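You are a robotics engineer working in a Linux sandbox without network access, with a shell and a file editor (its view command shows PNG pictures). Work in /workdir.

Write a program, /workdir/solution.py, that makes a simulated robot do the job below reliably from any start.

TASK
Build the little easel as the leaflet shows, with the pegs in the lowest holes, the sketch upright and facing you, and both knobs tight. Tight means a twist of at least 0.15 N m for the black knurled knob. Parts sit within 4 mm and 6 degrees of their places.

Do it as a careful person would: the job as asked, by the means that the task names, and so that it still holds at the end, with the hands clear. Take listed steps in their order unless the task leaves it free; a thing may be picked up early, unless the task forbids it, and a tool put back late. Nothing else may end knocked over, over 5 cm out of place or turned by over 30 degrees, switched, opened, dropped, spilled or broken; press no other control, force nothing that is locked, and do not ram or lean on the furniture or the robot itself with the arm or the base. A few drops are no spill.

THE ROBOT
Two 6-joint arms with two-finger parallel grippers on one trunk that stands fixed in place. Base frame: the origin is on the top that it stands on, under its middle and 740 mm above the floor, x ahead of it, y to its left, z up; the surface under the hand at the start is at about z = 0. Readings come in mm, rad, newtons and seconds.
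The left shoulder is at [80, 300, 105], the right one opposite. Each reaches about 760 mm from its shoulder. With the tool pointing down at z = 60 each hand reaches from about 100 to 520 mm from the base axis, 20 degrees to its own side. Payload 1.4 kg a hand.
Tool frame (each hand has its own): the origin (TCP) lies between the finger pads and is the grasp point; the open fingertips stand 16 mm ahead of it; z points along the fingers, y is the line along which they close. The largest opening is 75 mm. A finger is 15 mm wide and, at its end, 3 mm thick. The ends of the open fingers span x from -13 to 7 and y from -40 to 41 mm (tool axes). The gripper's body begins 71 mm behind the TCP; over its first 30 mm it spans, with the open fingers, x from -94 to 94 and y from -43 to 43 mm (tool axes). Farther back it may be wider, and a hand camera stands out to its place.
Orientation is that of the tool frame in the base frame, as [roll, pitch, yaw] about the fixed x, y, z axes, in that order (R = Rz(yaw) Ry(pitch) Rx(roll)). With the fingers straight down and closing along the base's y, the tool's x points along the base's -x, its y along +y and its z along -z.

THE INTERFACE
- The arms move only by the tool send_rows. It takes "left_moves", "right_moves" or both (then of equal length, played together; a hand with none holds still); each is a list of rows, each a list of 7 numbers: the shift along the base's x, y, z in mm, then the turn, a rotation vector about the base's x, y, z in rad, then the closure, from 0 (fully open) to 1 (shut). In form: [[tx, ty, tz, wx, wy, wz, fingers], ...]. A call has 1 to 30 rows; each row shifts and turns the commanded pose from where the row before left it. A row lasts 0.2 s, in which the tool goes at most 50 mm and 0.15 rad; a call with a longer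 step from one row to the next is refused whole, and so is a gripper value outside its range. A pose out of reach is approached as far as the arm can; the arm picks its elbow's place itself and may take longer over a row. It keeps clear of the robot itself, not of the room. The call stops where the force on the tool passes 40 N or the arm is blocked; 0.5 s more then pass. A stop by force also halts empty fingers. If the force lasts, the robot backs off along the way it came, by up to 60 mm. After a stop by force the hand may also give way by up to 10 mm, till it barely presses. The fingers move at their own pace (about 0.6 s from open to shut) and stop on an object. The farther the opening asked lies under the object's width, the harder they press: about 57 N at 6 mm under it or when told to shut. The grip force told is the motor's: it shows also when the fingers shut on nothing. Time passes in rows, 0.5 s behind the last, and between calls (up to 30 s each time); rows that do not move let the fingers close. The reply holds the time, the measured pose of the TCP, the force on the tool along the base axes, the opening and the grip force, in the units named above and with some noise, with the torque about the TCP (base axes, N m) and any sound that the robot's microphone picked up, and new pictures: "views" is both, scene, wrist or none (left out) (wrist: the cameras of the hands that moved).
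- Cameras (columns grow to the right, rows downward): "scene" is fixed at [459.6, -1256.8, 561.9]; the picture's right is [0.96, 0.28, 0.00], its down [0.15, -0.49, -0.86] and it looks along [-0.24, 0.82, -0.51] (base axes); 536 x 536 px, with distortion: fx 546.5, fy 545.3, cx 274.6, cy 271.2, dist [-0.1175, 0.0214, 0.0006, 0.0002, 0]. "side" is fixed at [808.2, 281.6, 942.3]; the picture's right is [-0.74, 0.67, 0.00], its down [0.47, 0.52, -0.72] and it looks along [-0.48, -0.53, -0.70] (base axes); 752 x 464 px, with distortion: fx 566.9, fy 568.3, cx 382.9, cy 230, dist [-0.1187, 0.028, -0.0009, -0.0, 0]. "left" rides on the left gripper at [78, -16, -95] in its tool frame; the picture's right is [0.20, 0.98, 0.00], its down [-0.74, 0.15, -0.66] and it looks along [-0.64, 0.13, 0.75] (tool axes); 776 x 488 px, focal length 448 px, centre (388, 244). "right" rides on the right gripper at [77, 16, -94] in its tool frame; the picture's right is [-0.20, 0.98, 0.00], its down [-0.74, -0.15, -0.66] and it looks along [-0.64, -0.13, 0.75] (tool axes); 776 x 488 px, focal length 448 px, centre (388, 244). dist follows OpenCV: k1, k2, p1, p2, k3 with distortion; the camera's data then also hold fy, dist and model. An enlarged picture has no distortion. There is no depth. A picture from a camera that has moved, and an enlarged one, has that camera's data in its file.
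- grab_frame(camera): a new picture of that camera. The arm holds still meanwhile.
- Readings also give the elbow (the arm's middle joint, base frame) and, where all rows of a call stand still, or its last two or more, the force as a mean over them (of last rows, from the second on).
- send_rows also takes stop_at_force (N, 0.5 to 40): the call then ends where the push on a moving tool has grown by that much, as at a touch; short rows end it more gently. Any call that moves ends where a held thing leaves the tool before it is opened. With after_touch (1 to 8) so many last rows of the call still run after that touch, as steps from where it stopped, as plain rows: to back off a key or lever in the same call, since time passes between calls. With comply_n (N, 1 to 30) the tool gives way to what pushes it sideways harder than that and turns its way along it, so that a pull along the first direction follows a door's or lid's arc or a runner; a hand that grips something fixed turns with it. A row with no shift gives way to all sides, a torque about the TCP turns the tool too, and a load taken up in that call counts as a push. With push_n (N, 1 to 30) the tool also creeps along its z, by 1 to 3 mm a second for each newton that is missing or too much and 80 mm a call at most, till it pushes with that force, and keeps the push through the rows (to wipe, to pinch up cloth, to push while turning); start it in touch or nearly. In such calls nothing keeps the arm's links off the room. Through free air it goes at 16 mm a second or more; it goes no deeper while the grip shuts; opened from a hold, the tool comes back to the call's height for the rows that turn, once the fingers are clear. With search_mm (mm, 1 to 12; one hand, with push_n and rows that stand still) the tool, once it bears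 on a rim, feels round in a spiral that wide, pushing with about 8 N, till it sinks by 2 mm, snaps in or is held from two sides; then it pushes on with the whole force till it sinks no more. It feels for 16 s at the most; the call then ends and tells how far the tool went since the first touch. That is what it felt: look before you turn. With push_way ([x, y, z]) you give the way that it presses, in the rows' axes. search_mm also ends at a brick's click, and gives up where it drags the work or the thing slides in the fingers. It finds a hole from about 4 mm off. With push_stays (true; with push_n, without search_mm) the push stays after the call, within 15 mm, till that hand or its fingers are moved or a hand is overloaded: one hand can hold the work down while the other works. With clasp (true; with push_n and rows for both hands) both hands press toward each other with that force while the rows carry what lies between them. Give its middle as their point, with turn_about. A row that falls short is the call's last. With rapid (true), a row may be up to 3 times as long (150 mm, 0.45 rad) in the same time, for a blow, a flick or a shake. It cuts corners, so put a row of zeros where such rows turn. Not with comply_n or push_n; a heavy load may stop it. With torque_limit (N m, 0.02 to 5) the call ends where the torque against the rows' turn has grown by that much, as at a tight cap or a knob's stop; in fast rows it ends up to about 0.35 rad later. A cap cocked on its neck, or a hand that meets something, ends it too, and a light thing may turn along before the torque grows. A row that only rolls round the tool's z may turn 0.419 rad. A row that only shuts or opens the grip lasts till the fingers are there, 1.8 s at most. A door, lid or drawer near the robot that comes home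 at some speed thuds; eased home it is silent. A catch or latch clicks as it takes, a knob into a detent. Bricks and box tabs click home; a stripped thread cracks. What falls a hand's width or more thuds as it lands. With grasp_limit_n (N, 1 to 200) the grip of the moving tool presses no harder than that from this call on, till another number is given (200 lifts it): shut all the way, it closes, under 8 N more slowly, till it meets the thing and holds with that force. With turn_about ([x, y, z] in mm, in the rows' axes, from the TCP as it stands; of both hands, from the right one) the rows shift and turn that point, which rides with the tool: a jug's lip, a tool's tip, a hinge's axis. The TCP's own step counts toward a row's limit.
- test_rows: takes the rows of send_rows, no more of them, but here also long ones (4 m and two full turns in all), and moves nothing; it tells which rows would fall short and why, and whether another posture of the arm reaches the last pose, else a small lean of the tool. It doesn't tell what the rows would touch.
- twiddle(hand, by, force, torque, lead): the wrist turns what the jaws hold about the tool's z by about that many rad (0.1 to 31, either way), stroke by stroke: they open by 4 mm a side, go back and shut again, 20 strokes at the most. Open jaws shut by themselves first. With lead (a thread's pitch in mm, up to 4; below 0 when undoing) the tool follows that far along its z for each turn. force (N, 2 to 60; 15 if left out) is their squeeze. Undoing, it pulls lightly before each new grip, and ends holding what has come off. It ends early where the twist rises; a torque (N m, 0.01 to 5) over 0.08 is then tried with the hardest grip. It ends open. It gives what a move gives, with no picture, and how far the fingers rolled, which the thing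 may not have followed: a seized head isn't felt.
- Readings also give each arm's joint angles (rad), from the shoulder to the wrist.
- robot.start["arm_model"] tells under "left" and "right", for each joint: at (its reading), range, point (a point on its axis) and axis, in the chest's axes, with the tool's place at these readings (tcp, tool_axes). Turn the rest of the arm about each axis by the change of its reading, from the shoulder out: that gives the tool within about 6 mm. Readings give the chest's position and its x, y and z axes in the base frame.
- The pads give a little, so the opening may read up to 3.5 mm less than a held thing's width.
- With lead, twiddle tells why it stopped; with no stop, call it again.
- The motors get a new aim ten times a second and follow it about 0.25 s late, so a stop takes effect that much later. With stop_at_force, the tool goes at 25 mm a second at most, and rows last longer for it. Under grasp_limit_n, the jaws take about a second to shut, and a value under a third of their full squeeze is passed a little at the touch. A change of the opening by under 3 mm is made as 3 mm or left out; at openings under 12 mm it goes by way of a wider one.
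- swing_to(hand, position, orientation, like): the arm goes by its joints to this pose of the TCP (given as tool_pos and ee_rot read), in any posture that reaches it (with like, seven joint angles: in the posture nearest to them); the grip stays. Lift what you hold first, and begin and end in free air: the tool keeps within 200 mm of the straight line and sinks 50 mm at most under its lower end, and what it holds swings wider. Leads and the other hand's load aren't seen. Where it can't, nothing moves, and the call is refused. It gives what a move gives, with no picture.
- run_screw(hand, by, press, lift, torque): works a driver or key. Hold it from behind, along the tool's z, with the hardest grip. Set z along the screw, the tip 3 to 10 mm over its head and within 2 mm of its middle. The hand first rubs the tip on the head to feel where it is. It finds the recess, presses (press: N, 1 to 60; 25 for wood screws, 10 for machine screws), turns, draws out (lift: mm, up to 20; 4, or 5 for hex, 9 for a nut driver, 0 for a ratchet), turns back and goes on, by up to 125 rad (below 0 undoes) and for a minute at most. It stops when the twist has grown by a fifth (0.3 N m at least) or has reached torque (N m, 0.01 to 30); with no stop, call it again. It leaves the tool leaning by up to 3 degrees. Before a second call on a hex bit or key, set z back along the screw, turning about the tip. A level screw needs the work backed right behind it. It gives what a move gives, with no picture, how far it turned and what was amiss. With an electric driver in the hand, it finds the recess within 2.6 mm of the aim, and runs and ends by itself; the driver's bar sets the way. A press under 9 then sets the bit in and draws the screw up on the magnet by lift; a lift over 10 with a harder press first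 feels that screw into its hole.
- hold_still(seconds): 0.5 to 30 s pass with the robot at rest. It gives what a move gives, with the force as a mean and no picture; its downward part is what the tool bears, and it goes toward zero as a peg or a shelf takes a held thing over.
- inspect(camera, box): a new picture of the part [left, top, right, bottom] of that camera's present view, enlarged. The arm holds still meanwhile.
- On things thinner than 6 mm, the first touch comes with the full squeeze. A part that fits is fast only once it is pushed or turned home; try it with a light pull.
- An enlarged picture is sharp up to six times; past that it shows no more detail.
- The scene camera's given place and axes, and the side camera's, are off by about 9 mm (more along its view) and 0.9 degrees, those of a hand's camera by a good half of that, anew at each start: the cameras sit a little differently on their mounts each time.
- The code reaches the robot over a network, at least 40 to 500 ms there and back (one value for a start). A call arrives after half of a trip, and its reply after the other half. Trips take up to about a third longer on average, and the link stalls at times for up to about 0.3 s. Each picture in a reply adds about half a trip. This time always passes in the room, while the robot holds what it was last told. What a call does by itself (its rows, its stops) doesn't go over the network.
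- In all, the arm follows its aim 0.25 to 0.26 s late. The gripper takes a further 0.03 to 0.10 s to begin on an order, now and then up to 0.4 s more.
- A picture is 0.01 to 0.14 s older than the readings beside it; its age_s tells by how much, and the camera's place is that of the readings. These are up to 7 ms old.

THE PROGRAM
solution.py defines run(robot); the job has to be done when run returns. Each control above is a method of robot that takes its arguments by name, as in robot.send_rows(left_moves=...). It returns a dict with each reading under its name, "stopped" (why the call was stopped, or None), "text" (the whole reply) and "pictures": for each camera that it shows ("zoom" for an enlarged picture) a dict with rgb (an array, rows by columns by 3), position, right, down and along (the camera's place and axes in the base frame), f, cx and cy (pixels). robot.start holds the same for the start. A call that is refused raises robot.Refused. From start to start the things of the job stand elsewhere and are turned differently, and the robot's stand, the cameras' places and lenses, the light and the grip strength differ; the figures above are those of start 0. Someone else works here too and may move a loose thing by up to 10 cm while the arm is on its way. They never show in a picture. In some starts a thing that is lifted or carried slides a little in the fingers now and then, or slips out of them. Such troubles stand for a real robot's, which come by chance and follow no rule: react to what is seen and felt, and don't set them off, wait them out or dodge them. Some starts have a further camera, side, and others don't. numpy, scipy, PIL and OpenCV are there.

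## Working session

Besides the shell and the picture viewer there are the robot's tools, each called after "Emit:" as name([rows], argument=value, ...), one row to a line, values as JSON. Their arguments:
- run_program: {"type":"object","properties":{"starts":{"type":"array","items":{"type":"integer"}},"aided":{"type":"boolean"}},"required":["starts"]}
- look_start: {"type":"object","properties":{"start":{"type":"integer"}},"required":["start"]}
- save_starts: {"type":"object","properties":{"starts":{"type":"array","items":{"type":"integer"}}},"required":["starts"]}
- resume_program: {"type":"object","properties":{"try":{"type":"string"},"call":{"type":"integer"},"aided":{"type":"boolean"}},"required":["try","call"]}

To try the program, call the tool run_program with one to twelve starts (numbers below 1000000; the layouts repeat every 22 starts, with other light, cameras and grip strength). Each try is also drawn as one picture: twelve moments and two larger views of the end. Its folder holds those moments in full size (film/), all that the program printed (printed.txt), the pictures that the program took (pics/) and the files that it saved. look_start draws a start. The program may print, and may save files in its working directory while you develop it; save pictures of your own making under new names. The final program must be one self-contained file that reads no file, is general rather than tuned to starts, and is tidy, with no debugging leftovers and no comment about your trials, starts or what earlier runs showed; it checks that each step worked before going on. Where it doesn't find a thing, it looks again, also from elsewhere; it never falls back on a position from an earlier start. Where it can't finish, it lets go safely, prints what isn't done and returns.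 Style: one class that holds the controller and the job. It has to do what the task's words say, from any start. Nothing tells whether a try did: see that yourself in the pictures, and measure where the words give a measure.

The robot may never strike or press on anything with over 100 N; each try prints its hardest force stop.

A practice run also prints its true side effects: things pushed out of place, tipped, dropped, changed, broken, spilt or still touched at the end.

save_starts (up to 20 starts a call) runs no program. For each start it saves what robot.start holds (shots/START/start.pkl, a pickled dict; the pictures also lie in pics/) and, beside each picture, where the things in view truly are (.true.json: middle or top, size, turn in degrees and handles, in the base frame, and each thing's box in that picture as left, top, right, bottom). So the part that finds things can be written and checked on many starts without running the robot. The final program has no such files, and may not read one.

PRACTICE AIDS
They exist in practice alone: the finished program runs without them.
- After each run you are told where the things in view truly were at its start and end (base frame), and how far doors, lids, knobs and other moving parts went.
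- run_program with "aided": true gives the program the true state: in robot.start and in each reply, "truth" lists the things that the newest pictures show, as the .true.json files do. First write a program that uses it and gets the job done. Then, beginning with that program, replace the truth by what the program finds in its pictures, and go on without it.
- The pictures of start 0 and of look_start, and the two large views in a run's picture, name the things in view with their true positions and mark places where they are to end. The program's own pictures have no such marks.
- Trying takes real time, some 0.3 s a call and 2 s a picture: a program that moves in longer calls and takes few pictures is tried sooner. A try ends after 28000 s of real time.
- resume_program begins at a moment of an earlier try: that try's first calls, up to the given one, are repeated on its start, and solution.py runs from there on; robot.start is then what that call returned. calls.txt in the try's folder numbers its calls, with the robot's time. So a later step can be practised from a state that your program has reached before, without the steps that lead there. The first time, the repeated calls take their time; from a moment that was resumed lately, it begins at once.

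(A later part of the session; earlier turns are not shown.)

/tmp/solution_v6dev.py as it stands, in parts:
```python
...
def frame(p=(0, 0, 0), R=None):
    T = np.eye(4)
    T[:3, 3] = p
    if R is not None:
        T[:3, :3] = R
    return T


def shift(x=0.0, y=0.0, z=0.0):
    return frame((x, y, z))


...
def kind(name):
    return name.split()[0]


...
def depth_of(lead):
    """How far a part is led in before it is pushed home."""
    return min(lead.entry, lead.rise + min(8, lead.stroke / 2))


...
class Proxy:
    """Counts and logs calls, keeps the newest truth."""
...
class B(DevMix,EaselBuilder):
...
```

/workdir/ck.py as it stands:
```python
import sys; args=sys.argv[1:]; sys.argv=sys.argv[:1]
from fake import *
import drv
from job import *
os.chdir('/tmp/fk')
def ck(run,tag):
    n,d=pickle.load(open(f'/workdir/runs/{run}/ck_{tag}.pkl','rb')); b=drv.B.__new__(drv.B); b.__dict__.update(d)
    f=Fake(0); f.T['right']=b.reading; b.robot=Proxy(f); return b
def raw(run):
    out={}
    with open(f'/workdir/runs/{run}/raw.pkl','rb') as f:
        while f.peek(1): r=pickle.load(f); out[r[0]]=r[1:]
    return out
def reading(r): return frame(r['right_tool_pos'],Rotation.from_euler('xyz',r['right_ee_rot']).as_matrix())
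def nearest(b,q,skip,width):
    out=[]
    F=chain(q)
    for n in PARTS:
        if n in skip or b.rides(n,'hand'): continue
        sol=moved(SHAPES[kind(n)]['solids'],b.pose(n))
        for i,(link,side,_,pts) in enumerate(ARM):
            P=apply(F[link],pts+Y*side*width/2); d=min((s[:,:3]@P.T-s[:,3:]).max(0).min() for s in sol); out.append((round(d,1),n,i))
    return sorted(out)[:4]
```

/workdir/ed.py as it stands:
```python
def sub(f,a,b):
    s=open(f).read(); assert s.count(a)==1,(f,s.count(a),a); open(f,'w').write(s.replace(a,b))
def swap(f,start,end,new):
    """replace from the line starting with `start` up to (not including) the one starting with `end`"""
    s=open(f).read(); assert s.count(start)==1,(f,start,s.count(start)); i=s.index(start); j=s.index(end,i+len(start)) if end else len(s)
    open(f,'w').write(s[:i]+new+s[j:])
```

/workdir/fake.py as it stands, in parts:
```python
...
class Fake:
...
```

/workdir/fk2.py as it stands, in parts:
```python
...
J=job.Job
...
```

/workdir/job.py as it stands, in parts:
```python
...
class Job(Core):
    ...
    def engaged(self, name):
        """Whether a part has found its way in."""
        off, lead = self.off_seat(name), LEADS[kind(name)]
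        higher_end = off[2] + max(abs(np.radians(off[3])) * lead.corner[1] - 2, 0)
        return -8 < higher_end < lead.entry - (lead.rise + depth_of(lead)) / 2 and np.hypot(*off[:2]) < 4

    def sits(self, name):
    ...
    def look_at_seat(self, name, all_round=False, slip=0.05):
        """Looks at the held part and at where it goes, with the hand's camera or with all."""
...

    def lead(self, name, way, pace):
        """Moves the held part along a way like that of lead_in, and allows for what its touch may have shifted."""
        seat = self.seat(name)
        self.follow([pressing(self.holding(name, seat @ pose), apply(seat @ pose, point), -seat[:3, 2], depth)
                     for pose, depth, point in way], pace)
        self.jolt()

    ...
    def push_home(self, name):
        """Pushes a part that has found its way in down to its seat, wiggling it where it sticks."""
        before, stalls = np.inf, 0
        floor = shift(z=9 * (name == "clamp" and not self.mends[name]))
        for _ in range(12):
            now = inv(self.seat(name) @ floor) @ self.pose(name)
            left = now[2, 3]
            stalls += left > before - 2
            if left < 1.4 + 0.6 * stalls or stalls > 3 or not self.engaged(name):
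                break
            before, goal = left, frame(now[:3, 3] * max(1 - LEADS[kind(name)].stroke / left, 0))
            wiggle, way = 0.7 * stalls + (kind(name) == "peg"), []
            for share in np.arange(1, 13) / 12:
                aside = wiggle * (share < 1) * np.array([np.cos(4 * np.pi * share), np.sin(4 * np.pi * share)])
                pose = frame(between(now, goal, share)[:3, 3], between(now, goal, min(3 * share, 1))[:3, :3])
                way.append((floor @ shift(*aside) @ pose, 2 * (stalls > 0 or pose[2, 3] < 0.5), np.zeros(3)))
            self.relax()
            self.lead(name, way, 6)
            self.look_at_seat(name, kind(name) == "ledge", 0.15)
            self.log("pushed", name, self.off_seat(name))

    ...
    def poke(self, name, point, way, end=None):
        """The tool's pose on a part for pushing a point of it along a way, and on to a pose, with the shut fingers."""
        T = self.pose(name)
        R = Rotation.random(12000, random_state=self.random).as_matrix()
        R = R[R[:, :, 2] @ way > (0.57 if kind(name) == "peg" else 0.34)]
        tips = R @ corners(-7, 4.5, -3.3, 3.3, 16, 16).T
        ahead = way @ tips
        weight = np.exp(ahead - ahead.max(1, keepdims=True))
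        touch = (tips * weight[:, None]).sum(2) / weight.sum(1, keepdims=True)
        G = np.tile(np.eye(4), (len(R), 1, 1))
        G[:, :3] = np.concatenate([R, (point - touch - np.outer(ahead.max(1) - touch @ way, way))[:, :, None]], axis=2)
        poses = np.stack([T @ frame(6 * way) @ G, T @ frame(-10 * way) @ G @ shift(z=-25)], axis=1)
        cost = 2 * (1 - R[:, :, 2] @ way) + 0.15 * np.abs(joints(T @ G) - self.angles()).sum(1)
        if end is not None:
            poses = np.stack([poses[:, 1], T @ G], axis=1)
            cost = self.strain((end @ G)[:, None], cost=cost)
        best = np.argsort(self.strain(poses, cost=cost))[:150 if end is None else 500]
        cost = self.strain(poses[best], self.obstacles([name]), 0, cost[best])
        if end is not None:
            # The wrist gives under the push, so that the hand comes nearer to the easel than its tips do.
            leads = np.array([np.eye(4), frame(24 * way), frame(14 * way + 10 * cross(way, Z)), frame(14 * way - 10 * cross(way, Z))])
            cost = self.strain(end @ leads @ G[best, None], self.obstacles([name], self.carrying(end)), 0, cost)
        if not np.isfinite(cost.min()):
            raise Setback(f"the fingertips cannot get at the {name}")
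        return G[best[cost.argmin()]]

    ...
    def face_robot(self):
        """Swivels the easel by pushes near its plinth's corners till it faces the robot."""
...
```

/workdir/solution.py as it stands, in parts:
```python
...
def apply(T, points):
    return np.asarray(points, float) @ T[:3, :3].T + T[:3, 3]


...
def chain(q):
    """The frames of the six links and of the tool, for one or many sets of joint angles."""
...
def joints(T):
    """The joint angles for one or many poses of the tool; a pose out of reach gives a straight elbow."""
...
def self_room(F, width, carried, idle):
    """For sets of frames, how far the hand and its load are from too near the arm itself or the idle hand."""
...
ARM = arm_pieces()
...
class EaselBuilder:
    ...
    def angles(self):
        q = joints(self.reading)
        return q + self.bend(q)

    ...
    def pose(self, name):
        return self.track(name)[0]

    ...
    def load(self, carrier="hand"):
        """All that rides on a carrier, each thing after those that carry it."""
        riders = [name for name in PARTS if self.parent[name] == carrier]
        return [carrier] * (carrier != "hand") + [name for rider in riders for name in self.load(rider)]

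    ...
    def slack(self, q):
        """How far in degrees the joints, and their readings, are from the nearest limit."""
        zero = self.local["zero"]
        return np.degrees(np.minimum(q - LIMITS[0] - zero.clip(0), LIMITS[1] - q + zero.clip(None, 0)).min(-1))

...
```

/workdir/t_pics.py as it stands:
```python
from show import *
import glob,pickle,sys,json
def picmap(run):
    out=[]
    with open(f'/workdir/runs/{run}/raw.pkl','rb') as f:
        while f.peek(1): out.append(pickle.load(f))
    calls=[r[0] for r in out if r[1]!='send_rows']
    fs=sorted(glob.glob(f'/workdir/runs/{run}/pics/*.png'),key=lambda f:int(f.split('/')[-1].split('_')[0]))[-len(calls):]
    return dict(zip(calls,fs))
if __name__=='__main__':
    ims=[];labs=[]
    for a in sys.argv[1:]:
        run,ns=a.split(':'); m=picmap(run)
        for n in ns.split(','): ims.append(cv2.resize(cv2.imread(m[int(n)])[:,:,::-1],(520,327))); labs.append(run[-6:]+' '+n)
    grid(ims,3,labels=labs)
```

```bash
cd /workdir && L=runs/033_start125/log.txt; grep -n "STEP\|hover\|led in\|pushed\|SAY\|MEND\|OFF\|ways" $L | sed -n '/STEP knob 2/,/STEP knob 1/p' | cut -c1-150;  L=runs/033_start116/log.txt; grep -n "^#87[0-9]\|^#88[0-3]\|shove" $L | cut -c1-220
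```

```text
2207:STEP knob 2
2233:ways [ inf 0.47  inf 0.72]
2280:hover knob 2 [-0.23  1.3   1.09]
2290:led in knob 2 [-0.51  0.27  3.74  0.46  0.86 -0.52]
2317:hover knob 2 [-0.76  0.17  0.29]
2326:led in knob 2 [ 1.77  4.93  2.91  2.04  0.76 -0.07]
2353:hover knob 2 [-4.17  0.44  1.19]
2363:hover knob 2 [-1.99  0.07  1.63]
2373:hover knob 2 [0.02 0.24 0.67]
2382:led in knob 2 [ 0.85  1.36  2.92  0.73  0.85 -0.61]
2409:hover knob 2 [-0.74  1.24  0.73]
2418:hover knob 2 [-0.8   0.46 -0.18]
2427:led in knob 2 [ 2.72  3.31  2.81  1.25  0.66 -0.05]
2454:hover knob 2 [-3.25 -0.48 -0.52]
2465:hover knob 2 [-0.86  1.    1.04]
2475:led in knob 2 [ 0.54  1.26  4.44  0.96  0.55 -0.29]
2502:hover knob 2 [-1.17  0.51 -0.23]
2512:led in knob 2 [ 0.83  3.26  2.87  1.54 -0.13 -0.12]
2539:hover knob 2 [-2.7  -0.59 -0.51]
2548:hover knob 2 [-1.11 -0.17  0.8 ]
2558:led in knob 2 [-0.6   0.69  4.01  0.64  0.83 -1.  ]
2585:hover knob 2 [-1.68  0.18 -0.11]
2595:hover knob 2 [-1.24  0.17  1.46]
2605:hover knob 2 [-0.76  2.1   2.88]
2615:led in knob 2 [-0.44 -3.86  2.56  0.85  0.86 -0.02]
2618:SAY setback: the knob 2 does not go in ['secure', 'secure', 'mount_part', 'insert']
2641:STEP knob 2
2642:ways [ inf 0.47  inf 0.8 ]
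2689:hover knob 2 [-0.34 -0.26  1.01]
2699:led in knob 2 [ 0.52 -0.52 -0.26  0.    0.28 -0.19]
2724:OFF knob 2 [ 0.09  0.06 -0.59 -0.01 -0.06  0.  ]
2727:STEP knob 1
2974:shove (157, 0, 0) 15 114.72646794076041
2992:shoved [  6.8  41.1   0.1   0.1   0.  -13.7] [-7.7  0.4 -2.4]
2994:shove (6, 110, 0) 15 100.97691472361657
3011:shoved [-30.9   4.4   0.1   0.   -0.  -15.9] [0.29 5.55 1.94]
3013:shove (6, 110, 0) 15 81.42914117120341
3030:shoved [-25.5  15.8   0.    0.    0.1 -16.4] [ 0.32 -7.98  2.37]
3032:shove (-145, 0, 0) 15 62.36819959767598
3043:#870 grab_frame {'camera': 'right'}
3045:#871 inspect {'camera': 'scene', 'box': [347, 132, 532, 317]}
3047:#872 inspect {'camera': 'side', 'box': [269, 271, 508, 418]}
3049:shoved [ -6.1 -27.3   0.    0.    0.  -15.1] [-0.84 -0.41 -0.69]
3050:#873 t1961 r 2r [12.4 -9.4 -0.9] [-3.1 -3.6 -1.7] c1.00  -> [ 448.4 -260.2   21.1] F [ 4.8 -4.1 -2.7] T [0.   0.07 0.04] w 0.0 g 38.3 
3051:#874 t1963 r 4r [ -9.6 -31.3  13.2] [-0.   0.  -0.1] c1.00  -> [ 441.2 -290.8   34.8] F [ 0.9  1.9 -3. ] T [-0.04 -0.01 -0.03] w 0.0 g 37.7 
3052:shove (157, 0, 0) 60 44.94777658333078
3053:#875 t1971 r 30r [-111.9  139.9  582.7] [ -45.9 -111.3  -13.3] c1.00  -> [ 325.8 -146.7  622.4] F [ 1.  -1.1 -5. ] T [ 0.09 -0.08  0.1 ] w 0.0 g 37.8 
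3054:#876 t1976 r 21r [  77.3  147.6 -577.4] [-69.2  38.8  -7.3] c1.00  -> [402.7  -1.3  42. ] F [-2.4 -2.6  2.1] T [0.02 0.13 0.06] w 0.0 g 38.0 
3055:#877 grab_frame {'camera': 'right'}
3061:#878 t1979 r 5r [ 26.   -3.4 -15.8] [ 0.6 -1.3 -0.6] c1.00  -> [424.2  -5.   29.7] F [ 2.5  4.7 -2.2] T [ 0.13  0.   -0.03] w 0.0 g 0.1 stopped in row 5 (right hand): the force on the tool passed its limit at 40 N (
3063:#879 t1981 r 2r [ 4.2 -0.9 -3. ] [-0.   0.3  0.2] c1.00  -> [427.3  -8.3  28.6] F [ 0.1  1.8 -0.5] T [-0.02 -0.01 -0.09] w 0.0 g 0.0 
3065:#880 t1985 r 11r [ 51.3 -47.2  -3.1] [ -1.2   0.2 -15.5] c1.00 {'stop_at_force': 24} -> [480.3 -36.8  21.2] F [-5.6  0.2  0.7] T [0.11 0.   0.16] w 0.0 g 0.0 
3067:#881 grab_frame {'camera': 'right'}
3069:#882 inspect {'camera': 'scene', 'box': [349, 134, 536, 322]}
3071:#883 inspect {'camera': 'side', 'box': [241, 260, 506, 423]}
3073:shoved [  3.6  31.3  -0.   -0.    0.  -12.8] [-10.5   -0.38  -3.66]
3082:shoved [  3.5  31.9  -0.   -0.    0.  -12.6] [-9.03 -0.23 -5.14]
3091:shoved [  3.8  36.7   0.   -0.    0.  -14.4] [-3.25  0.34 -4.82]
```

```bash
cd /workdir && export OMP_NUM_THREADS=1 && python3 - <<'E'
from ck import *
b=ck('033_start116','face2'); R=raw('033_start116')
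for n in (876,878,879,880):
    rep=[x for x in R[n] if isinstance(x,dict) and 'stopped' in x][0]
    b.reading=reading(rep); q=b.angles(); F=chain(q)
    low=[round(apply(F[l],p)[:,2].min(),1) for l,s,_,p in ARM]
    print(n,np.degrees(q).round(),b.slack(q).round(),low,nearest(b,q,set(b.load('plinth')),0),self_room(chain(joints(b.reading))[None],0,np.zeros((0,3)),b.idle), b.pose('hand')[:3,2].round(2))
    if n==878: print(rep['text'])
E
sed -n '3055,3064p' runs/033_start116/log.txt | cut -c1-200; cd /workdir && python3 t_pics.py 033_start116:877,882,883; python3 build.py; python3 -m pyflakes solution.py 2>&1 | head; awk 'length>140' solution.py | wc -l; cat build.py
```

```text
876 [ 59.  27. 112.   6.  41. -60.] 47.0 [np.float64(85.9), np.float64(94.6), np.float64(34.2), np.float64(63.4), np.float64(87.9), np.float64(167.0), np.float64(87.9), np.float64(25.7), np.float64(28.2), np.float64(34.7), np.float64(40.8)] [(np.float64(13.6), 'holder', 2), (np.float64(19.0), 'holder', 9), (np.float64(32.6), 'holder', 10), (np.float64(42.9), 'holder', 3)] [128.04] [ 0.78  0.04 -0.62]
878 [ 56.  30. 112.  -0.  40. -63.] 48.0 [np.float64(70.5), np.float64(79.2), np.float64(19.5), np.float64(48.2), np.float64(71.3), np.float64(151.2), np.float64(85.9), np.float64(13.3), np.float64(15.9), np.float64(21.7), np.float64(28.0)] [(np.float64(-0.8), 'holder', 2), (np.float64(15.6), 'holder', 9), (np.float64(27.7), 'holder', 3), (np.float64(35.2), 'holder', 10)] [130.26] [ 0.8   0.03 -0.6 ]
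#877 grab_frame {'camera': 'right'}
   see right upright 1: share 0.00 n 0 odds 0.0 d [0. 0. 0.] [0. 0. 0.]
   see right upright 2: share 0.00 n 0 odds 0.0 d [0. 0. 0.] [0. 0. 0.]
   see right ledge: share 0.96 n 25 odds 0.4 d [-0.2 -0.5 -0.3] [-0.2  0.1  0. ]
   see right sketch: share 0.00 n 0 odds 0.0 d [-0.  0.  0.] [0. 0. 0.]
   see right plinth: share 1.00 n 63 odds 1.2 d [ 0.6 -0.2 -0.4] [-0.2  0.1 -0.4]
#878 t1979 r 5r [ 26.   -3.4 -15.8] [ 0.6 -1.3 -0.6] c1.00  -> [424.2  -5.   29.7] F [ 2.5  4.7 -2.2] T [ 0.13  0.   -0.03] w 0.0 g 0.1 stopped in row 5 (right hand): the force on the tool passed its 
   TEXT stops so far: 1, the hardest at 40 N | stopped in row 5 (right hand): the force on the tool passed its limit at 40 N (the readings are from after the stop); the commanded pose is now the measu
#879 t1981 r 2r [ 4.2 -0.9 -3. ] [-0.   0.3  0.2] c1.00  -> [427.3  -8.3  28.6] F [ 0.1  1.8 -0.5] T [-0.02 -0.01 -0.09] w 0.0 g 0.0 
   TEXT stops so far: 1, the hardest at 40 N
2232 lines
python3.13: No module named pyflakes
2
"""python3 build.py [dev [RESUME]] -> solution.py"""
import re,sys
dev='dev' in sys.argv
def body(f): return ''.join(l for l in open(f) if not re.match(r'(from|import) ',l)).strip('\n')
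geo,arm,things,core,job=map(body,('geo.py','arm.py','things.py','core.py','job.py'))
head='''"""Builds the little easel with the right arm, by sight.

Every part is found by fitting its edges to the pictures, and one Kalman filter keeps the parts, the cameras and the
arm's own errors in step. The parts go on in the leaflet's order, each led in corner first and checked once it is let
go. Then the knobs are turned till they resist, and the easel is swivelled to face the robot.
"""
from collections import namedtuple
from contextlib import suppress
from itertools import pairwise, product

import cv2
import numpy as np
from scipy.spatial import ConvexHull
from scipy.spatial.transform import Rotation
'''
m=re.match(r'class Job\(Core\):\n    def __init__\(self, robot\):\n        super\(\).__init__\(robot\)\n(.*?\n)\n',job,re.S)
mark='\n    # ------------------------------------------------------------ what is where'
core=core.replace('class Core:\n','class EaselBuilder:\n    """Sees, plans and moves; run() does the whole job."""\n\n').replace(mark,m.group(1)+mark)
text=head+'\n'+geo+'\n\n\n'+arm+'\n\n\n'+things+'\n\n\n# ---------------------------------------------------------------- the controller and the job\n\n'+core+'\n\n'+job[m.end():]+'\n'
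if dev:
    show=open('show.py').read(); show=show[show.index('def draw'):show.index('def rectify')]
    drv=body('drv.py').replace('DevMix,Job','DevMix,EaselBuilder').replace('Job.','EaselBuilder.').replace('job.print=tell',"globals()['tell']=tell")
    text=re.sub(r'(?<![a-z_])print\(','tell(',text)
    if len(sys.argv)>2: drv=drv.replace('RESUME=None',f'RESUME={sys.argv[2]!r}')
    text+='\nimport sys,os,pickle,signal,time,copy,traceback,builtins\n'+show+body('devk.py')+'\n'+drv+'\n'
else:
    text=''.join(l for l in text.splitlines(True) if not re.match(r'\s*self\.(log|trace)\(',l))
    text+='\n\ndef run(robot):\n    EaselBuilder(robot).run()\n'
open('solution.py','w').write(text); compile(text,'solution.py','exec'); print(len(text.splitlines()),'lines')Traceback (most recent call last):
  File "<stdin>", line 8, in <module>
KeyError: 'text'
```

View /workdir/m.png

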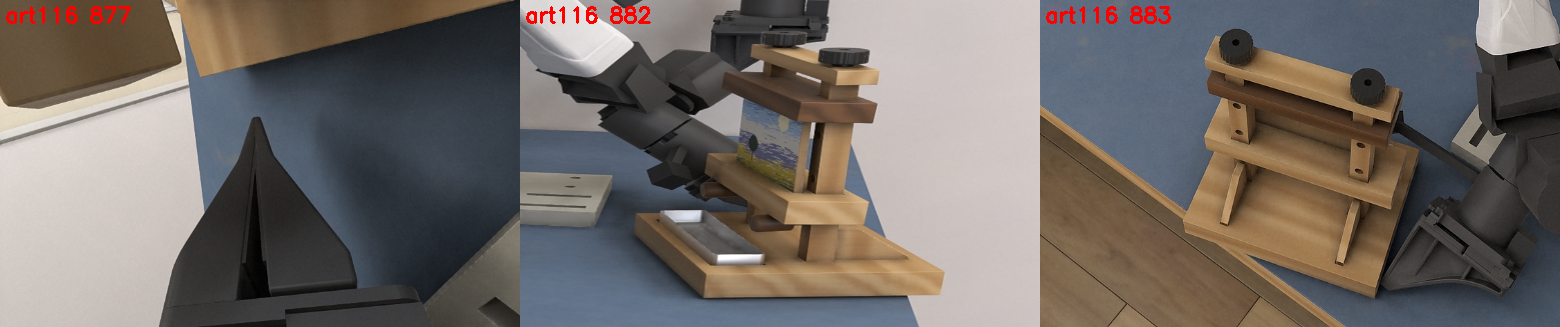

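```bash
cd /workdir && export OMP_NUM_THREADS=1 && python3 - <<'E'
from ed import sub
sub('job.py','''            poses = np.stack([poses[:, 1], T @ G], axis=1)
''','''            poses = np.stack([poses[:, 1], T @ G, shift(z=-4) @ T @ frame(-8 * way) @ G], axis=1)
''')
sub('job.py','''        return -8 < higher_end < lead.entry - (lead.rise + depth_of(lead)) / 2 and np.hypot(*off[:2]) < 4
''','''        inside = lead.entry - (lead.rise + depth_of(lead)) / 2 - higher_end
        return higher_end > -8 and inside > 0 and np.hypot(*off[:2]) < np.clip(2.5 + inside / 3, 4, 8)
''')
sub('job.py','''    def lead(self, name, way, pace):''','''    def lead(self, name, way, pace, **options):''')
sub('job.py','''                     for pose, depth, point in way], pace)''','''                     for pose, depth, point in way], pace, **options)''')
sub('job.py','''            self.lead(name, way, 6)
            self.look_at_seat(name, kind(name) == "ledge", 0.15)
''','''            self.lead(name, way, 6, stop_at_force=22 if name == "ledge" else None)
            self.look_at_seat(name, name in ("ledge", "clamp"), 0.15)
''')
E
grep -n "def send" -A18 core.py | head -5; grep -n "stop_at_force" *.py | grep -v solution | cut -c1-160
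cat > t_sh4.py <<'E'
import sys,os
sys.argv=['x']
exec(open('fk2.py').read().split("for k in sys.argv")[0])
os.chdir('/tmp/fk')
for run in os.environ['KS'].split():
  for seed in range(2):
    best=None
    for tag in ('tight1','tight2'):
        n,d=pickle.load(open(f'/workdir/runs/{run}/ck_{tag}.pkl','rb'))
        if len(d['tight'])==2: best=d
    b=drv.B.__new__(drv.B); b.__dict__.update(best)
    f=Fake(int(run.split('start')[1])%22); f.T['right']=b.reading; b.robot=Proxy(f); b.random=np.random.default_rng(seed)
    log=[]; b.log=lambda *a: log.append(a) if a[0]=='shove' else None
    t=time.time()
    try: J.face_robot(b); r='ok'
    except Setback as e: r=str(e)
    print(run,seed,r,[(a[1][:2],a[2],round(a[3])) for a in log],b.pose('plinth')[:2,3].round(),round(time.time()-t),flush=True)
E
(KS="033_start116 033_start121 031_start73 031_start61 029_start66" python3 t_sh4.py >/tmp/a.txt 2>&1 & KS="033_start125 033_start128 031_start100 031_start48 029_start68" python3 t_sh4.py > /tmp/b.txt 2>&1; wait); cat /tmp/a.txt /tmp/b.txt
```

```text
554:    def send(self, poses, pace, rest=1, **options):
555-        """Moves the aim through these poses, by no more than the pace in mm a row; tells why it was stopped."""
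556-        rows, before = [], self.reading
557-        for pose in poses:
558-            step = np.r_[pose[:3, 3] - self.aim[:3, 3], rotvec(pose @ inv(self.aim))]
e4.py:86:        stopped = self.follow(poses, 9, stop_at_force=24)
job.py:431:            self.lead(name, way, 6, stop_at_force=22 if name == "ledge" else None)
job.py:756:        stopped = self.follow(poses, 9, stop_at_force=24)
033_start116 0 ok [((157, 0), 15, 115), ((6, 110), 15, 100), ((157, 0), 15, 84), ((-145, 0), 15, 72), ((157, 0), 60, 58)] [ 469. -304.] 18
033_start116 1 ok [((157, 0), 15, 115), ((6, 110), 15, 100), ((6, 110), 15, 84), ((157, 0), 60, 68), ((-145, 0), 45, 57)] [447. -86.] 14
033_start121 0 ok [((157, 0), 15, 101), ((-145, 0), 15, 88), ((157, 0), 60, 74), ((157, 0), 30, 32)] [ 360. -439.] 8
033_start121 1 ok [((157, 0), 15, 101), ((6, 110), 15, 88), ((-145, 0), 15, 72), ((157, 0), 60, 57), ((157, 0), 15, 18)] [ 364. -387.] 10
Traceback (most recent call last):
  File "/workdir/t_sh4.py", line 15, in <module>
    try: J.face_robot(b); r='ok'
         ~~~~~~~~~~~~^^^
  File "/workdir/job.py", line 775, in face_robot
    G, point, way, pivot, angle = self.best_shove()
                                  ~~~~~~~~~~~~~~~^^
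  File "/workdir/job.py", line 730, in best_shove
    + abs(np.linalg.norm(poses[-1, :3, 3] - STAND) - 340) / 4 + 40 * self.stuck.count(pivot))
                                                                     ^^^^^^^^^^
AttributeError: 'B' object has no attribute 'stuck'. Did you mean: 'slack'?
033_start125 0 ok [((157, 0), 15, 101), ((6, 110), 15, 87), ((157, 0), 60, 72), ((157, 0), 30, 29)] [ 450. -400.] 9
033_start125 1 ok [((157, 0), 15, 101), ((6, 110), 15, 87), ((157, 0), 60, 72), ((157, 0), 30, 29)] [ 450. -400.] 9
033_start128 0 ok [((6, 110), 15, 101), ((157, 0), 60, 85), ((157, 0), 60, 73), ((157, 0), 45, 40), ((157, 0), 30, 29)] [ 427. -517.] 14
033_start128 1 ok [((6, 110), 15, 101), ((157, 0), 60, 85), ((157, 0), 60, 73), ((157, 0), 45, 40), ((157, 0), 30, 29)] [ 427. -517.] 12
Traceback (most recent call last):
  File "/workdir/t_sh4.py", line 15, in <module>
    try: J.face_robot(b); r='ok'
         ~~~~~~~~~~~~^^^
  File "/workdir/job.py", line 775, in face_robot
    G, point, way, pivot, angle = self.best_shove()
                                  ~~~~~~~~~~~~~~~^^
  File "/workdir/job.py", line 730, in best_shove
    + abs(np.linalg.norm(poses[-1, :3, 3] - STAND) - 340) / 4 + 40 * self.stuck.count(pivot))
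                                                                     ^^^^^^^^^^
AttributeError: 'B' object has no attribute 'stuck'. Did you mean: 'slack'?
```

```bash
cd /workdir && sed -n 1,420p solution.py
```

```text
"""Builds the little easel with the right arm, by sight.

Every part is found by fitting its edges to the pictures, and one Kalman filter keeps the parts, the cameras and the
arm's own errors in step. The parts go on in the leaflet's order, each led in corner first and checked once it is let
go. Then the knobs are turned till they resist, and the easel is swivelled to face the robot.
"""
from collections import namedtuple
from contextlib import suppress
from itertools import pairwise, product

import cv2
import numpy as np
from scipy.spatial import ConvexHull
from scipy.spatial.transform import Rotation

X, Y, Z = np.eye(3)


# ---------------------------------------------------------------- rigid motions (4 x 4, mm)

def unit(v):
    return np.asarray(v, float) / np.linalg.norm(v)


def cross(a, b):
    return a[..., [1, 2, 0]] * b[..., [2, 0, 1]] - a[..., [2, 0, 1]] * b[..., [1, 2, 0]]


def rot(vector):
    return cv2.Rodrigues(np.array(vector, float))[0]


def rotvec(R):
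    return Rotation.from_matrix(R[:3, :3]).as_rotvec()


def frame(p=(0, 0, 0), R=None):
    T = np.eye(4)
    T[:3, 3] = p
    if R is not None:
        T[:3, :3] = R
    return T


def shift(x=0.0, y=0.0, z=0.0):
    return frame((x, y, z))


def turn(axis, degrees):
    return frame(R=rot(np.asarray(axis, float) * np.radians(degrees)))


def flat(x, y, yaw):
    return shift(x, y) @ turn(Z, yaw)


def about(point, T):
    """The motion T, made about this point instead of the origin."""
    return frame(point) @ T @ frame(-np.array(point, float))


def inv(T):
    return frame(-T[:3, :3].T @ T[:3, 3], T[:3, :3].T)


def apply(T, points):
    return np.asarray(points, float) @ T[:3, :3].T + T[:3, 3]


def twist(d):
    return frame(d[:3], rot(d[3:]))


def untwist(T):
    return np.r_[T[:3, 3], rotvec(T)]


def adjoint(T):
    """Carries a small change of pose (shift, turn) from the frame T into the frame in which T is given."""
    R = T[:3, :3]
    return np.block([[R, np.cross(np.eye(3), T[:3, 3]) @ R], [0 * R, R]])


def between(A, B, share):
    return A @ twist(share * untwist(inv(A) @ B))


def heading(T):
    return np.degrees(np.arctan2(T[1, 0], T[0, 0]))


def wrap(degrees, period=360.0):
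    return (degrees + period / 2) % period - period / 2


def gap(A, B):
    """Distance in mm and angle in degrees between two poses."""
    return np.linalg.norm(A[:3, 3] - B[:3, 3]), np.degrees(np.linalg.norm(rotvec(inv(A) @ B)))


def spread(mm, degrees):
    """Standard deviations of a pose along and about its own axes."""
    return np.r_[np.broadcast_to(mm, 3), np.radians(np.broadcast_to(degrees, 3))]


# ---------------------------------------------------------------- shapes
# A shape is a dict of "edges" (rows: end, end, the two faces' normals, the darker side or zeros),
# "rods" (base, axis, radius, length), "solids" (convex, rows: normal and distance) and its plain "body".

def shape(*pieces):
    whole = {key: [item for piece in pieces for item in piece.get(key, [])] for key in ("edges", "rods", "solids")}
    return whole | {"body": pieces[0].get("body", {"rods": [], "solids": []} | pieces[0])}


def placed(model, T):
    R = T[:3, :3]
    return {"edges": [np.r_[apply(T, edge[:2]), edge[2:] @ R.T] for edge in map(np.array, model["edges"])],
            "rods": [(apply(T, base), R @ axis, *size) for base, axis, *size in model["rods"]],
            "solids": moved(model["solids"], T)}


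def prism(outline, axis, low, high):
    """A convex outline, given in the two other axes, drawn out along an axis."""
    way = np.eye(3)[axis]
    ring = np.insert(np.array(outline, float), axis, 0.0, axis=1)
    after = np.roll(ring, -1, axis=0)
    normals = np.array([unit(cross(b - a, way)) for a, b in zip(ring, after)])
    normals *= np.sign(normals[0] @ (ring[0] - ring.mean(0)))
    edges = []
    for a, b, n, before in zip(ring, after, normals, np.roll(normals, 1, axis=0)):
        edges += [(a + low * way, b + low * way, n, -way, 0 * n), (a + high * way, b + high * way, n, way, 0 * n),
                  (a + low * way, a + high * way, n, before, 0 * n)]
    planes = [[*n, n @ a] for a, n in zip(ring, normals)] + [[*way, high], [*-way, -low]]
    return {"edges": edges, "solids": [np.array(planes)]}


def rectangle(u0, u1, v0, v1):
    return [(u0, v0), (u1, v0), (u1, v1), (u0, v1)]


def circle(u, v, radius, corners=12):
    angles = np.arange(corners) * 2 * np.pi / corners
    radius *= 1 + (np.pi / corners) ** 2 / 3
    return list(zip(u + radius * np.cos(angles), v + radius * np.sin(angles)))


def box(x0, x1, y0, y1, z0, z1):
    return prism(rectangle(x0, x1, y0, y1), 2, z0, z1)


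def opening(outline, axis, level, facing, dark=1.0, skip=()):
    """The rim of a hole in the face that lies at this level and looks along or against the axis."""
    normal = np.eye(3)[axis] * facing
    ring = np.insert(np.array(outline, float), axis, level, axis=1)
    edges = []
    for i, (a, b) in enumerate(zip(ring, np.roll(ring, -1, axis=0))):
        inward = unit(cross(b - a, normal))
        if i not in skip:
            edges.append((a, b, normal, normal, dark * inward * np.sign(inward @ (ring.mean(0) - a))))
    return {"edges": edges}


def rod(u, v, radius, low, high, ends=(True, True)):
    """A cylinder along z."""
    body = prism(circle(u, v, radius, 16), 2, low, high)
    rims = [e for i, e in enumerate(body["edges"]) if i % 3 < 2 and ends[i % 3]]
    return {"edges": rims, "solids": body["solids"], "rods": [(np.array([u, v, low]), Z, radius, high - low)]}


def corners(x0, x1, y0, y1, z0, z1):
    return np.array([[x, y, z] for x in (x0, x1) for y in (y0, y1) for z in (z0, z1)], float)


def hull(points):
    planes = ConvexHull(points).equations
    return np.unique(np.c_[planes[:, :-1], -planes[:, -1]].round(5), axis=0)


def skin(corners, spacing):
    """Points spread over the surface of the corners' convex hull."""
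    points = []
    for triangle in corners[ConvexHull(corners).simplices]:
        count = int(np.ptp(triangle, axis=0).max() / spacing * 3) + 1
        i, j = np.triu_indices(count + 1)
        points.append(np.c_[i, j - i, count - j] / count @ triangle)
    points = np.concatenate(points)
    return np.r_[corners, points[np.unique(np.round(points / spacing), axis=0, return_index=True)[1]]]


def wire(model, spacing=8.0):
    """Points along a shape's edges."""
    lines = [edge[:2] for edge in model["edges"]] + [(a, a + axis * length) for a, axis, _, length in model["rods"]]
    points = np.concatenate([np.linspace(a, b, int(np.linalg.norm(b - a) / spacing) + 2) for a, b in lines])
    return points[np.unique(np.round(points / 3), axis=0, return_index=True)[1]]


def moved(solids, T):
    return [np.c_[s[:, :3] @ T[:3, :3].T, s[:, 3] + s[:, :3] @ T[:3, :3].T @ T[:3, 3]] for s in solids]


# ---------------------------------------------------------------- pictures

def camera_pose(picture):
    axes = np.array([picture["right"], picture["down"], picture["along"]], float).T
    return frame(picture["position"], Rotation.from_matrix(axes).as_matrix())


def make_view(picture):
    """An undistorted picture with its lens and the channels in which edges are sought."""
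    rgb = np.ascontiguousarray(picture["rgb"])
    f, centre = picture["f"], np.array([picture["cx"], picture["cy"]], float) - 0.5
    if picture.get("dist") is not None and np.any(picture["dist"]):
        given = np.array([[f, 0, centre[0]], [0, picture.get("fy", f), centre[1]], [0, 0, 1]])
        wanted = np.array([[f, 0, centre[0]], [0, f, centre[1]], [0, 0, 1]])
        rgb = cv2.undistort(rgb, given, np.array(picture["dist"], float), None, wanted)
    soft = cv2.GaussianBlur(rgb.astype(np.float32), (0, 0), 0.7)
    red, green, blue = np.moveaxis(np.sqrt(soft / np.percentile(soft[::4, ::4, 1], 90) + 0.05), 2, 0)
    channels = np.dstack([(red + green + blue) / 3, 1.2 * (red - blue)]).astype(np.float32)
    grain = np.median(np.linalg.norm(channels[::3, 2:] - channels[::3, :-2], axis=2)) / 2
    return {"rgb": rgb, "channels": channels, "grain": 0.005 + 1.5 * grain, "f": f, "centre": centre,
            "pose": camera_pose(picture)}


def pixels(view, points):
    """Where points, given in the camera's frame, show in its picture."""
    return points[..., :2] / np.maximum(points[..., 2:], 1.0) * view["f"] + view["centre"]


def in_picture(view, uv, margin=0):
    height, width = view["rgb"].shape[:2]
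    return (uv >= margin).all(-1) & (uv[..., 0] < width - 1 - margin) & (uv[..., 1] < height - 1 - margin)


def behind(points, eye, solids, inset):
    """Which points lie behind one of the convex solids, seen from the eye."""
    covered = np.zeros(len(points), bool)
    for planes in solids:
        room = planes[:, 3] - inset - planes[:, :3] @ eye
        rate = (points - eye) @ planes[:, :3].T
        at = room / np.where(np.abs(rate) < 1e-9, 1e-9, rate)
        covered |= np.where(rate < 0, at, 0).max(1) < np.where(rate >= 0, at, 1).min(1).clip(None, 1)
    return covered


def visible_pieces(view, model, T, others=(), size=12.0):
    """Short pieces of the model's edges that the picture should show: middle, half span, darker side."""
    eye = inv(T)[:3, 3]
    edges = np.array(model["edges"]).reshape(-1, 5, 3)
    sight = eye - (edges[:, 0] + edges[:, 1]) / 2
    sight /= np.linalg.norm(sight, axis=1)[:, None]
    edges = list(edges[np.maximum((sight * edges[:, 2]).sum(1), (sight * edges[:, 3]).sum(1)) > 0.08])
    for base, axis, radius, length in model["rods"]:
        out = eye - base - axis * ((eye - base) @ axis)
        ratio = min(radius / np.linalg.norm(out), 1.0)
        for side in (-1, 1):
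            a = base + radius * (ratio * unit(out) + side * np.sqrt(1 - ratio ** 2) * cross(axis, unit(out)))
            edges.append(np.array([a, a + axis * length, 0 * a, 0 * a, 0 * a]))
    if not edges:
        return np.zeros((3, 0, 3))
    edges = np.array(edges)
    ends = pixels(view, apply(T, edges[:, :2]))
    lengths = np.linalg.norm(ends[:, 0] - ends[:, 1], axis=1)
    counts = np.where(lengths < 1.5, 0, np.clip(np.round(lengths / size), 1, 60)).astype(int)
    index = np.repeat(np.arange(len(edges)), counts)
    share = (np.arange(len(index)) - np.repeat(np.cumsum(counts) - counts, counts) + 0.5) / counts[index]
    span = (edges[:, 1] - edges[:, 0])[index]
    middle = edges[index, 0] + span * share[:, None]
    seen = apply(T, middle)
    uv = pixels(view, seen)
    keep = (seen[:, 2] > 15) & in_picture(view, uv, 3) & ~behind(middle, eye, model["solids"], 0.5)
    keep[keep] = ~behind(seen[keep], np.zeros(3), others, -0.7)
    return middle[keep], (span / counts[index, None] / 2)[keep], edges[index, 4][keep]


def edge_profiles(view, T, pieces, reach):
    """How much of an edge there is across each piece, and how the piece moves across itself with the pose.

    Both go by steps of a pixel, or in a close-up of a quarter of a millimetre, since the shapes are no truer."""
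    middle, half, dark = pieces
    seen = apply(T, middle)
    uv = pixels(view, seen)
    along = (pixels(view, apply(T, middle + half)) - pixels(view, apply(T, middle - half))) / 2
    normal = along[:, ::-1] * [1, -1] / np.linalg.norm(along, axis=1)[:, None]
    steps, stride = np.arange(-reach - 1, reach + 2), np.maximum(0.25 * view["f"] / seen[:, 2:], 1)
    grid = (uv[:, None, None] + along[:, None, None] * np.linspace(-0.7, 0.7, 5)[None, :, None, None]
            + (stride * normal)[:, None, None] * steps[None, None, :, None]).astype(np.float32)
    samples = cv2.remap(view["channels"], grid.reshape(-1, len(steps), 2), None, cv2.INTER_LINEAR,
                        borderMode=cv2.BORDER_REPLICATE).reshape(len(uv), 5, len(steps), 2).mean(1)
    slope = (samples[:, 2:] - samples[:, :-2]) / 2
    strength = np.linalg.norm(slope, axis=2)
    darker = np.sign(((pixels(view, apply(T, middle + dark * 0.1)) - uv) * normal).sum(1).round(6))
    strength[slope[:, :, 0] * darker[:, None] > 0] *= 0.25
    pull = view["f"] / seen[:, 2:] / stride * np.c_[normal, -(normal * seen[:, :2]).sum(1) / seen[:, 2]] @ T[:3, :3]
    return strength, np.c_[pull, cross(middle, pull)]


def edge_peaks(view, strength, most=8):
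    """Offsets in pixels and weights (0 to 1) of the clearest edges in each profile."""
    left, mid, right = strength[:, :-2], strength[:, 1:-1], strength[:, 2:]
    height = np.where((mid > left) & (mid >= right), mid, 0.0)
    order = np.argsort(-height, axis=1)[:, :most]
    left, mid, right, height = (np.take_along_axis(a, order, 1) for a in (left, mid, right, height))
    fine = np.clip(0.5 * (left - right) / np.minimum(left - 2 * mid + right, -1e-9), -0.5, 0.5)
    weight = height ** 4 / (height ** 4 + view["grain"] ** 4) * (0.5 + 0.5 * height / (height + 0.04))
    return order + 1 + fine - (strength.shape[1] - 1) / 2, weight


def align(offsets, weights, J, root, start, tolerance, rounds):
    """Pulls many guesses of a pose's change (in units of root) onto the nearest edges; gives them with scores."""
    A = J @ root
    outer = (A[:, :, None] * A[:, None, :]).reshape(len(A), -1)
    guesses = start
    for width in np.geomspace(tolerance[0], tolerance[1], rounds):
        miss = offsets[None] - (guesses @ A.T)[:, :, None]
        like = weights[None] * np.exp(-0.5 * (miss / width) ** 2)
        total = like.sum(2) + 0.1
        trust = like.sum(2) / total * (like * weights[None]).sum(2) / total / (3 * width ** 2)
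        aim = (like * offsets[None]).sum(2) / (like.sum(2) + 1e-12)
        H = (trust @ outer).reshape(-1, A.shape[1], A.shape[1]) + np.eye(A.shape[1])
        guesses = np.linalg.solve(H, ((trust * aim) @ A)[:, :, None])[:, :, 0]
    like = (weights[None] * np.exp(-0.5 * ((offsets[None] - (guesses @ A.T)[:, :, None]) / 1.2) ** 2)).max(2)
    return guesses, like, trust


def search(view, model, T, others, root, change, random):
    """The likeliest change of the pose T within the doubt (root of its covariance), sought around the given one."""
    pose = T @ twist(change)
    pieces = visible_pieces(view, model, pose, others, 18.0)
    if len(pieces[0]) < 5:
        return change
    sway = np.linalg.norm(edge_profiles(view, pose, pieces, 1)[1] @ root, axis=1)
    reach = int(np.clip(3.3 * np.percentile(sway, 90), 6, 90))
    strength, J = edge_profiles(view, pose, pieces, reach)
    offsets, weights = edge_peaks(view, strength)
    width, A = max(reach / 14, 1.5), J @ root
    cells = np.arange(-reach, reach + 1)
    table = (weights[:, :, None] * np.exp(-0.5 * ((offsets[:, :, None] - cells) / width) ** 2)).max(1)
    here = np.linalg.solve(root, change)
    guesses = np.r_[[here], random.normal(size=(3000, 6)) * random.uniform(0.3, 1.5, (3000, 1))]
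    if change.any():
        loose = np.linalg.cholesky(np.linalg.inv(A.T @ A / (3 * len(A) * width ** 2) + np.eye(6)))
        guesses[1:] = here + 1.5 * guesses[1:] @ loose.T
    for jitter in (0.35, 0.15, 0.0):
        at = np.clip(np.round((guesses - here) @ A.T).astype(int) + reach, 0, 2 * reach)
        guesses = guesses[np.argsort(0.4 * (guesses ** 2).sum(1) - table[np.arange(len(A)), at].sum(1))[:50]]
        if jitter:
            guesses = np.r_[guesses, np.repeat(guesses, 25, axis=0) + jitter * random.normal(size=(1250, 6))]
    guesses, like, _ = align(offsets + (J @ change)[:, None], weights, J, root, np.r_[guesses, [here]], (width, 1.0), 7)
    best = root @ guesses[np.argmax(like.sum(1) - 0.4 * (guesses ** 2).sum(1))]
    return untwist(inv(T) @ pose @ twist(best - change))


def fit(view, model, T, doubt, others=()):
    """The model's pose in the camera's frame, from a guess and its doubt (deviations or a covariance).

    Gives the pose, what the picture alone tells about it (the inverse of a covariance), the share
    of the expected edges that were found, and how many pieces were expected."""
    cover = np.diag(doubt ** 2) if np.ndim(doubt) == 1 else doubt
    root = np.linalg.cholesky(cover + 1e-12 * np.eye(6))
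    random = np.random.default_rng(0)
    change = np.zeros(6)
    for _ in range(2):
        change = search(view, model, T, others, root, change, random)
    for widths in ((2.5, 1.0), (1.2, 0.7)):
        pose = T @ twist(change)
        pieces = visible_pieces(view, model, pose, others)
        if len(pieces[0]) < 5:
            return {"pose": T, "share": 0.0, "pieces": 0, "odds": 0.0}
        strength, J = edge_profiles(view, pose, pieces, 7)
        offsets, weights = edge_peaks(view, strength, 3)
        start = np.linalg.solve(root, change)[None]
        guesses, like, trust = align(offsets + (J @ change)[:, None], weights, J, root, start, widths, 5)
        change = untwist(inv(T) @ pose @ twist(root @ guesses[0] - change))
    return {"pose": T @ twist(change), "info": (J.T * trust[0]) @ J, "pull": np.linalg.solve(root.T, guesses[0]),
            "share": float((like[0] > 0.25).mean()), "pieces": len(J), "odds": float(np.linalg.norm(guesses[0]))}


def tints(rgb):
    """Each pixel's warmth, its lightness, and its warmth if overexposure hides some of it.

    All are counted from the table's, which is the bluest thing in view."""
    logs = np.log(cv2.GaussianBlur(rgb.astype(np.float32), (0, 0), 1.0) + 6)
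    tint = np.dstack([logs[..., 0] - logs[..., 2], logs.mean(2)])
    lit = tint[::3, ::3][rgb[::3, ::3].max(2) > 25]
    tint -= np.median(lit[lit[:, 0] < np.percentile(lit[:, 0], 5) + 0.12], axis=0)
    return np.dstack([tint, tint[..., 0] + 0.25 * (rgb[..., 0] >= 248)])


def likeness(tint, bounds, leeway=0.0):
    """From -1 to 1, how well each tint keeps within the bounds, widened by a leeway."""
    warmth, lightness, most = np.moveaxis(tint[..., :3], 2, 0)
    return np.min([(most - bounds[0] * (1 - leeway)) / 0.06, (bounds[1] * (1 + leeway) - warmth) / 0.06,
                   (lightness - bounds[2] + leeway) / 0.15, (bounds[3] + leeway - lightness) / 0.15], axis=0).clip(-1, 1)


def footprints(inside, around, places, outline, headings, cell):
    """How well a convex outline fits at these cells of two maps, at its best heading, and that heading."""
    sides, reach = hull(outline), int(np.linalg.norm(outline, axis=1).max() / cell) + 5
    spots = np.random.default_rng(0).uniform(-reach * cell, reach * cell, (6000, 2))
    beyond = (spots @ sides[:, :2].T - sides[:, 2]).max(1)
    probes = spots[(beyond < -2) & (beyond > -40)][:70], spots[(beyond > 3) & (beyond < 12)][:110]
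    maps, stride = [np.pad(values, reach).ravel() for values in (inside, around)], [inside.shape[1] + 2 * reach, 1]
    index = (places + reach) @ stride
    scores = [sum(values[index[:, None] + np.round(points @ turn(Z, -degrees)[:2, :2] / cell).astype(int) @ stride].mean(1) / 2
                  for values, points in zip(maps, probes)) for degrees in headings]
    return np.max(scores, axis=0), headings[np.argmax(scores, axis=0)]


# ---------------------------------------------------------------- the right arm, which does the whole job

STAND = np.array([60.0, -300.0, 0.0])
LINKS = np.array([[0, 0, 0], [20, 0, 105], [0, 0, 264], [-60, 0, 245], [0, 0, 73.9], [0, 0, 0]])
AXES = [2, 1, 1, 1, 0, 2]
REACH = np.array([44, 0, 167.0])
LIMITS = np.array([[-2.0, -1.536, 0.45, -1.536, -1.536, -2.059], [2.0, 2.059, 3.054, 1.536, 1.536, 2.059]])
FLEX = np.radians([0, 0.04, 0.06, 0.55, 0.4, 0.4])
PLAY = np.radians([0.25, 0.22, 0.25, 0.3, 0.3, 0.35])
GIVE = 1 / np.array([350, 350, 350, 35, 35, 35])
MOUNT = twist([77.8, 16.1, -95.3, -0.5154, -0.6321, 1.6896])
```

```bash
cd /workdir && export OMP_NUM_THREADS=1 && python3 - <<'E'
from ed import sub
sub('job.py','''            self.lead(name, way, 6, stop_at_force=22 if name == "ledge" else None)
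''','''            self.lead(name, way, 6, **{"stop_at_force": 22} if name == "ledge" else {})
''')
sub('t_sh4.py','b.__dict__.update(best)','b.__dict__.update(best); b.stuck=[]; b.unseen=False')
E
mkdir -p /tmp/v6 && cp old/v6/*.py /tmp/v6/ && sed 's#^exec(open(.fk2.py.)#sys.path.insert(0,"/tmp/v6"); import job; print(job.__file__); exec(open("fk2.py")#' t_sh4.py > t_sh5.py
KS_="033_start116 033_start121 033_start125 033_start128 031_start73 031_start61 029_start66 031_start100 031_start48 029_start68"
(KS="$KS_" python3 t_sh4.py >/tmp/a.txt 2>&1 & KS="$KS_" python3 t_sh5.py > /tmp/b.txt 2>&1; wait); cat /tmp/a.txt /tmp/b.txt
```

```text
033_start116 0 ok [((157, 0), 15, 115), ((6, 110), 15, 100), ((157, 0), 15, 84), ((-145, 0), 15, 72), ((157, 0), 60, 58)] [ 469. -304.] 14
033_start116 1 ok [((157, 0), 15, 115), ((6, 110), 15, 100), ((6, 110), 15, 84), ((157, 0), 60, 68), ((-145, 0), 45, 57)] [447. -86.] 11
033_start121 0 ok [((157, 0), 15, 101), ((-145, 0), 15, 88), ((157, 0), 60, 74), ((157, 0), 30, 32)] [ 360. -439.] 6
033_start121 1 ok [((157, 0), 15, 101), ((6, 110), 15, 88), ((-145, 0), 15, 72), ((157, 0), 60, 57), ((157, 0), 15, 18)] [ 364. -387.] 8
033_start125 0 ok [((157, 0), 15, 101), ((6, 110), 15, 87), ((157, 0), 60, 72), ((157, 0), 30, 29)] [ 450. -400.] 6
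033_start125 1 ok [((157, 0), 15, 101), ((6, 110), 15, 87), ((157, 0), 60, 72), ((157, 0), 30, 29)] [ 450. -400.] 6
033_start128 0 ok [((6, 110), 15, 101), ((157, 0), 60, 85), ((157, 0), 60, 73), ((157, 0), 45, 40), ((157, 0), 30, 29)] [ 427. -517.] 9
033_start128 1 ok [((6, 110), 15, 101), ((157, 0), 60, 85), ((157, 0), 60, 73), ((157, 0), 45, 40), ((157, 0), 30, 29)] [ 427. -517.] 8
Traceback (most recent call last):
  File "/workdir/t_sh4.py", line 15, in <module>
    try: J.face_robot(b); r='ok'
         ~~~~~~~~~~~~^^^
  File "/workdir/job.py", line 775, in face_robot
    G, point, way, pivot, angle = self.best_shove()
                                  ~~~~~~~~~~~~~~~^^
  File "/workdir/job.py", line 737, in best_shove
    return self.poke("plinth", point, way, self.swivelled(pivot, angle)[-1]), point, way, pivot, angle
           ~~~~~~~~~^^^^^^^^^^^^^^^^^^^^^^^^^^^^^^^^^^^^^^^^^^^^^^^^^^^^^^^^
  File "/workdir/job.py", line 531, in poke
    cost = self.strain(poses[best], self.obstacles([name]), 0, cost[best])
  File "/workdir/core.py", line 463, in strain
    room[part] = np.minimum(room[part], self.clearance(angles[part], obstacles, opening, far=12.0))
                                        ~~~~~~~~~~~~~~^^^^^^^^^^^^^^^^^^^^^^^^^^^^^^^^^^^^^^^^^^^^
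  File "/workdir/core.py", line 451, in clearance
    return np.minimum(room.min(1), self_room(read, width, carried, self.idle))
                                                                   ^^^^^^^^^
AttributeError: 'B' object has no attribute 'idle'
/tmp/v6/job.py
033_start116 0 ok [((157, 0), 15, 115), ((6, 110), 15, 100), ((6, 110), 15, 84), ((157, 0), 60, 68), ((-145, 0), 45, 57)] [447. -86.] 11
033_start116 1 ok [((157, 0), 15, 115), ((6, 110), 15, 100), ((6, 110), 15, 84), ((157, 0), 60, 68), ((-145, 0), 45, 57)] [447. -86.] 9
033_start121 0 ok [((6, 110), 15, 101), ((157, 0), 60, 85), ((157, 0), 45, 40)] [ 393. -447.] 4
033_start121 1 ok [((157, 0), 15, 101), ((-145, 0), 15, 88), ((157, 0), 60, 74), ((157, 0), 30, 32)] [ 360. -439.] 6
033_start125 0 ok [((157, 0), 15, 101), ((6, 110), 15, 87), ((157, 0), 60, 72), ((157, 0), 30, 29)] [ 450. -400.] 7
033_start125 1 ok [((157, 0), 15, 101), ((6, 110), 15, 87), ((157, 0), 60, 72), ((157, 0), 30, 29)] [ 450. -400.] 5
033_start128 0 ok [((6, 110), 15, 101), ((157, 0), 60, 85), ((-145, 0), 45, 73), ((157, 0), 30, 27)] [ 401. -262.] 8
033_start128 1 ok [((6, 110), 15, 101), ((157, 0), 60, 85), ((-145, 0), 15, 73), ((-145, 0), 45, 58)] [ 412. -195.] 7
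Traceback (most recent call last):
  File "/workdir/t_sh5.py", line 15, in <module>
    try: J.face_robot(b); r='ok'
         ~~~~~~~~~~~~^^^
  File "/tmp/v6/job.py", line 774, in face_robot
    G, point, way, pivot, angle = self.best_shove()
                                  ~~~~~~~~~~~~~~~^^
  File "/tmp/v6/job.py", line 736, in best_shove
    return self.poke("plinth", point, way, self.swivelled(pivot, angle)[-1]), point, way, pivot, angle
           ~~~~~~~~~^^^^^^^^^^^^^^^^^^^^^^^^^^^^^^^^^^^^^^^^^^^^^^^^^^^^^^^^
  File "/tmp/v6/job.py", line 530, in poke
    cost = self.strain(poses[best], self.obstacles([name]), 0, cost[best])
  File "/tmp/v6/core.py", line 463, in strain
    room[part] = np.minimum(room[part], self.clearance(angles[part], obstacles, opening, far=12.0))
                                        ~~~~~~~~~~~~~~^^^^^^^^^^^^^^^^^^^^^^^^^^^^^^^^^^^^^^^^^^^^
  File "/tmp/v6/core.py", line 451, in clearance
    return np.minimum(room.min(1), self_room(read, width, carried, self.idle))
                                                                   ^^^^^^^^^
AttributeError: 'B' object has no attribute 'idle'
```

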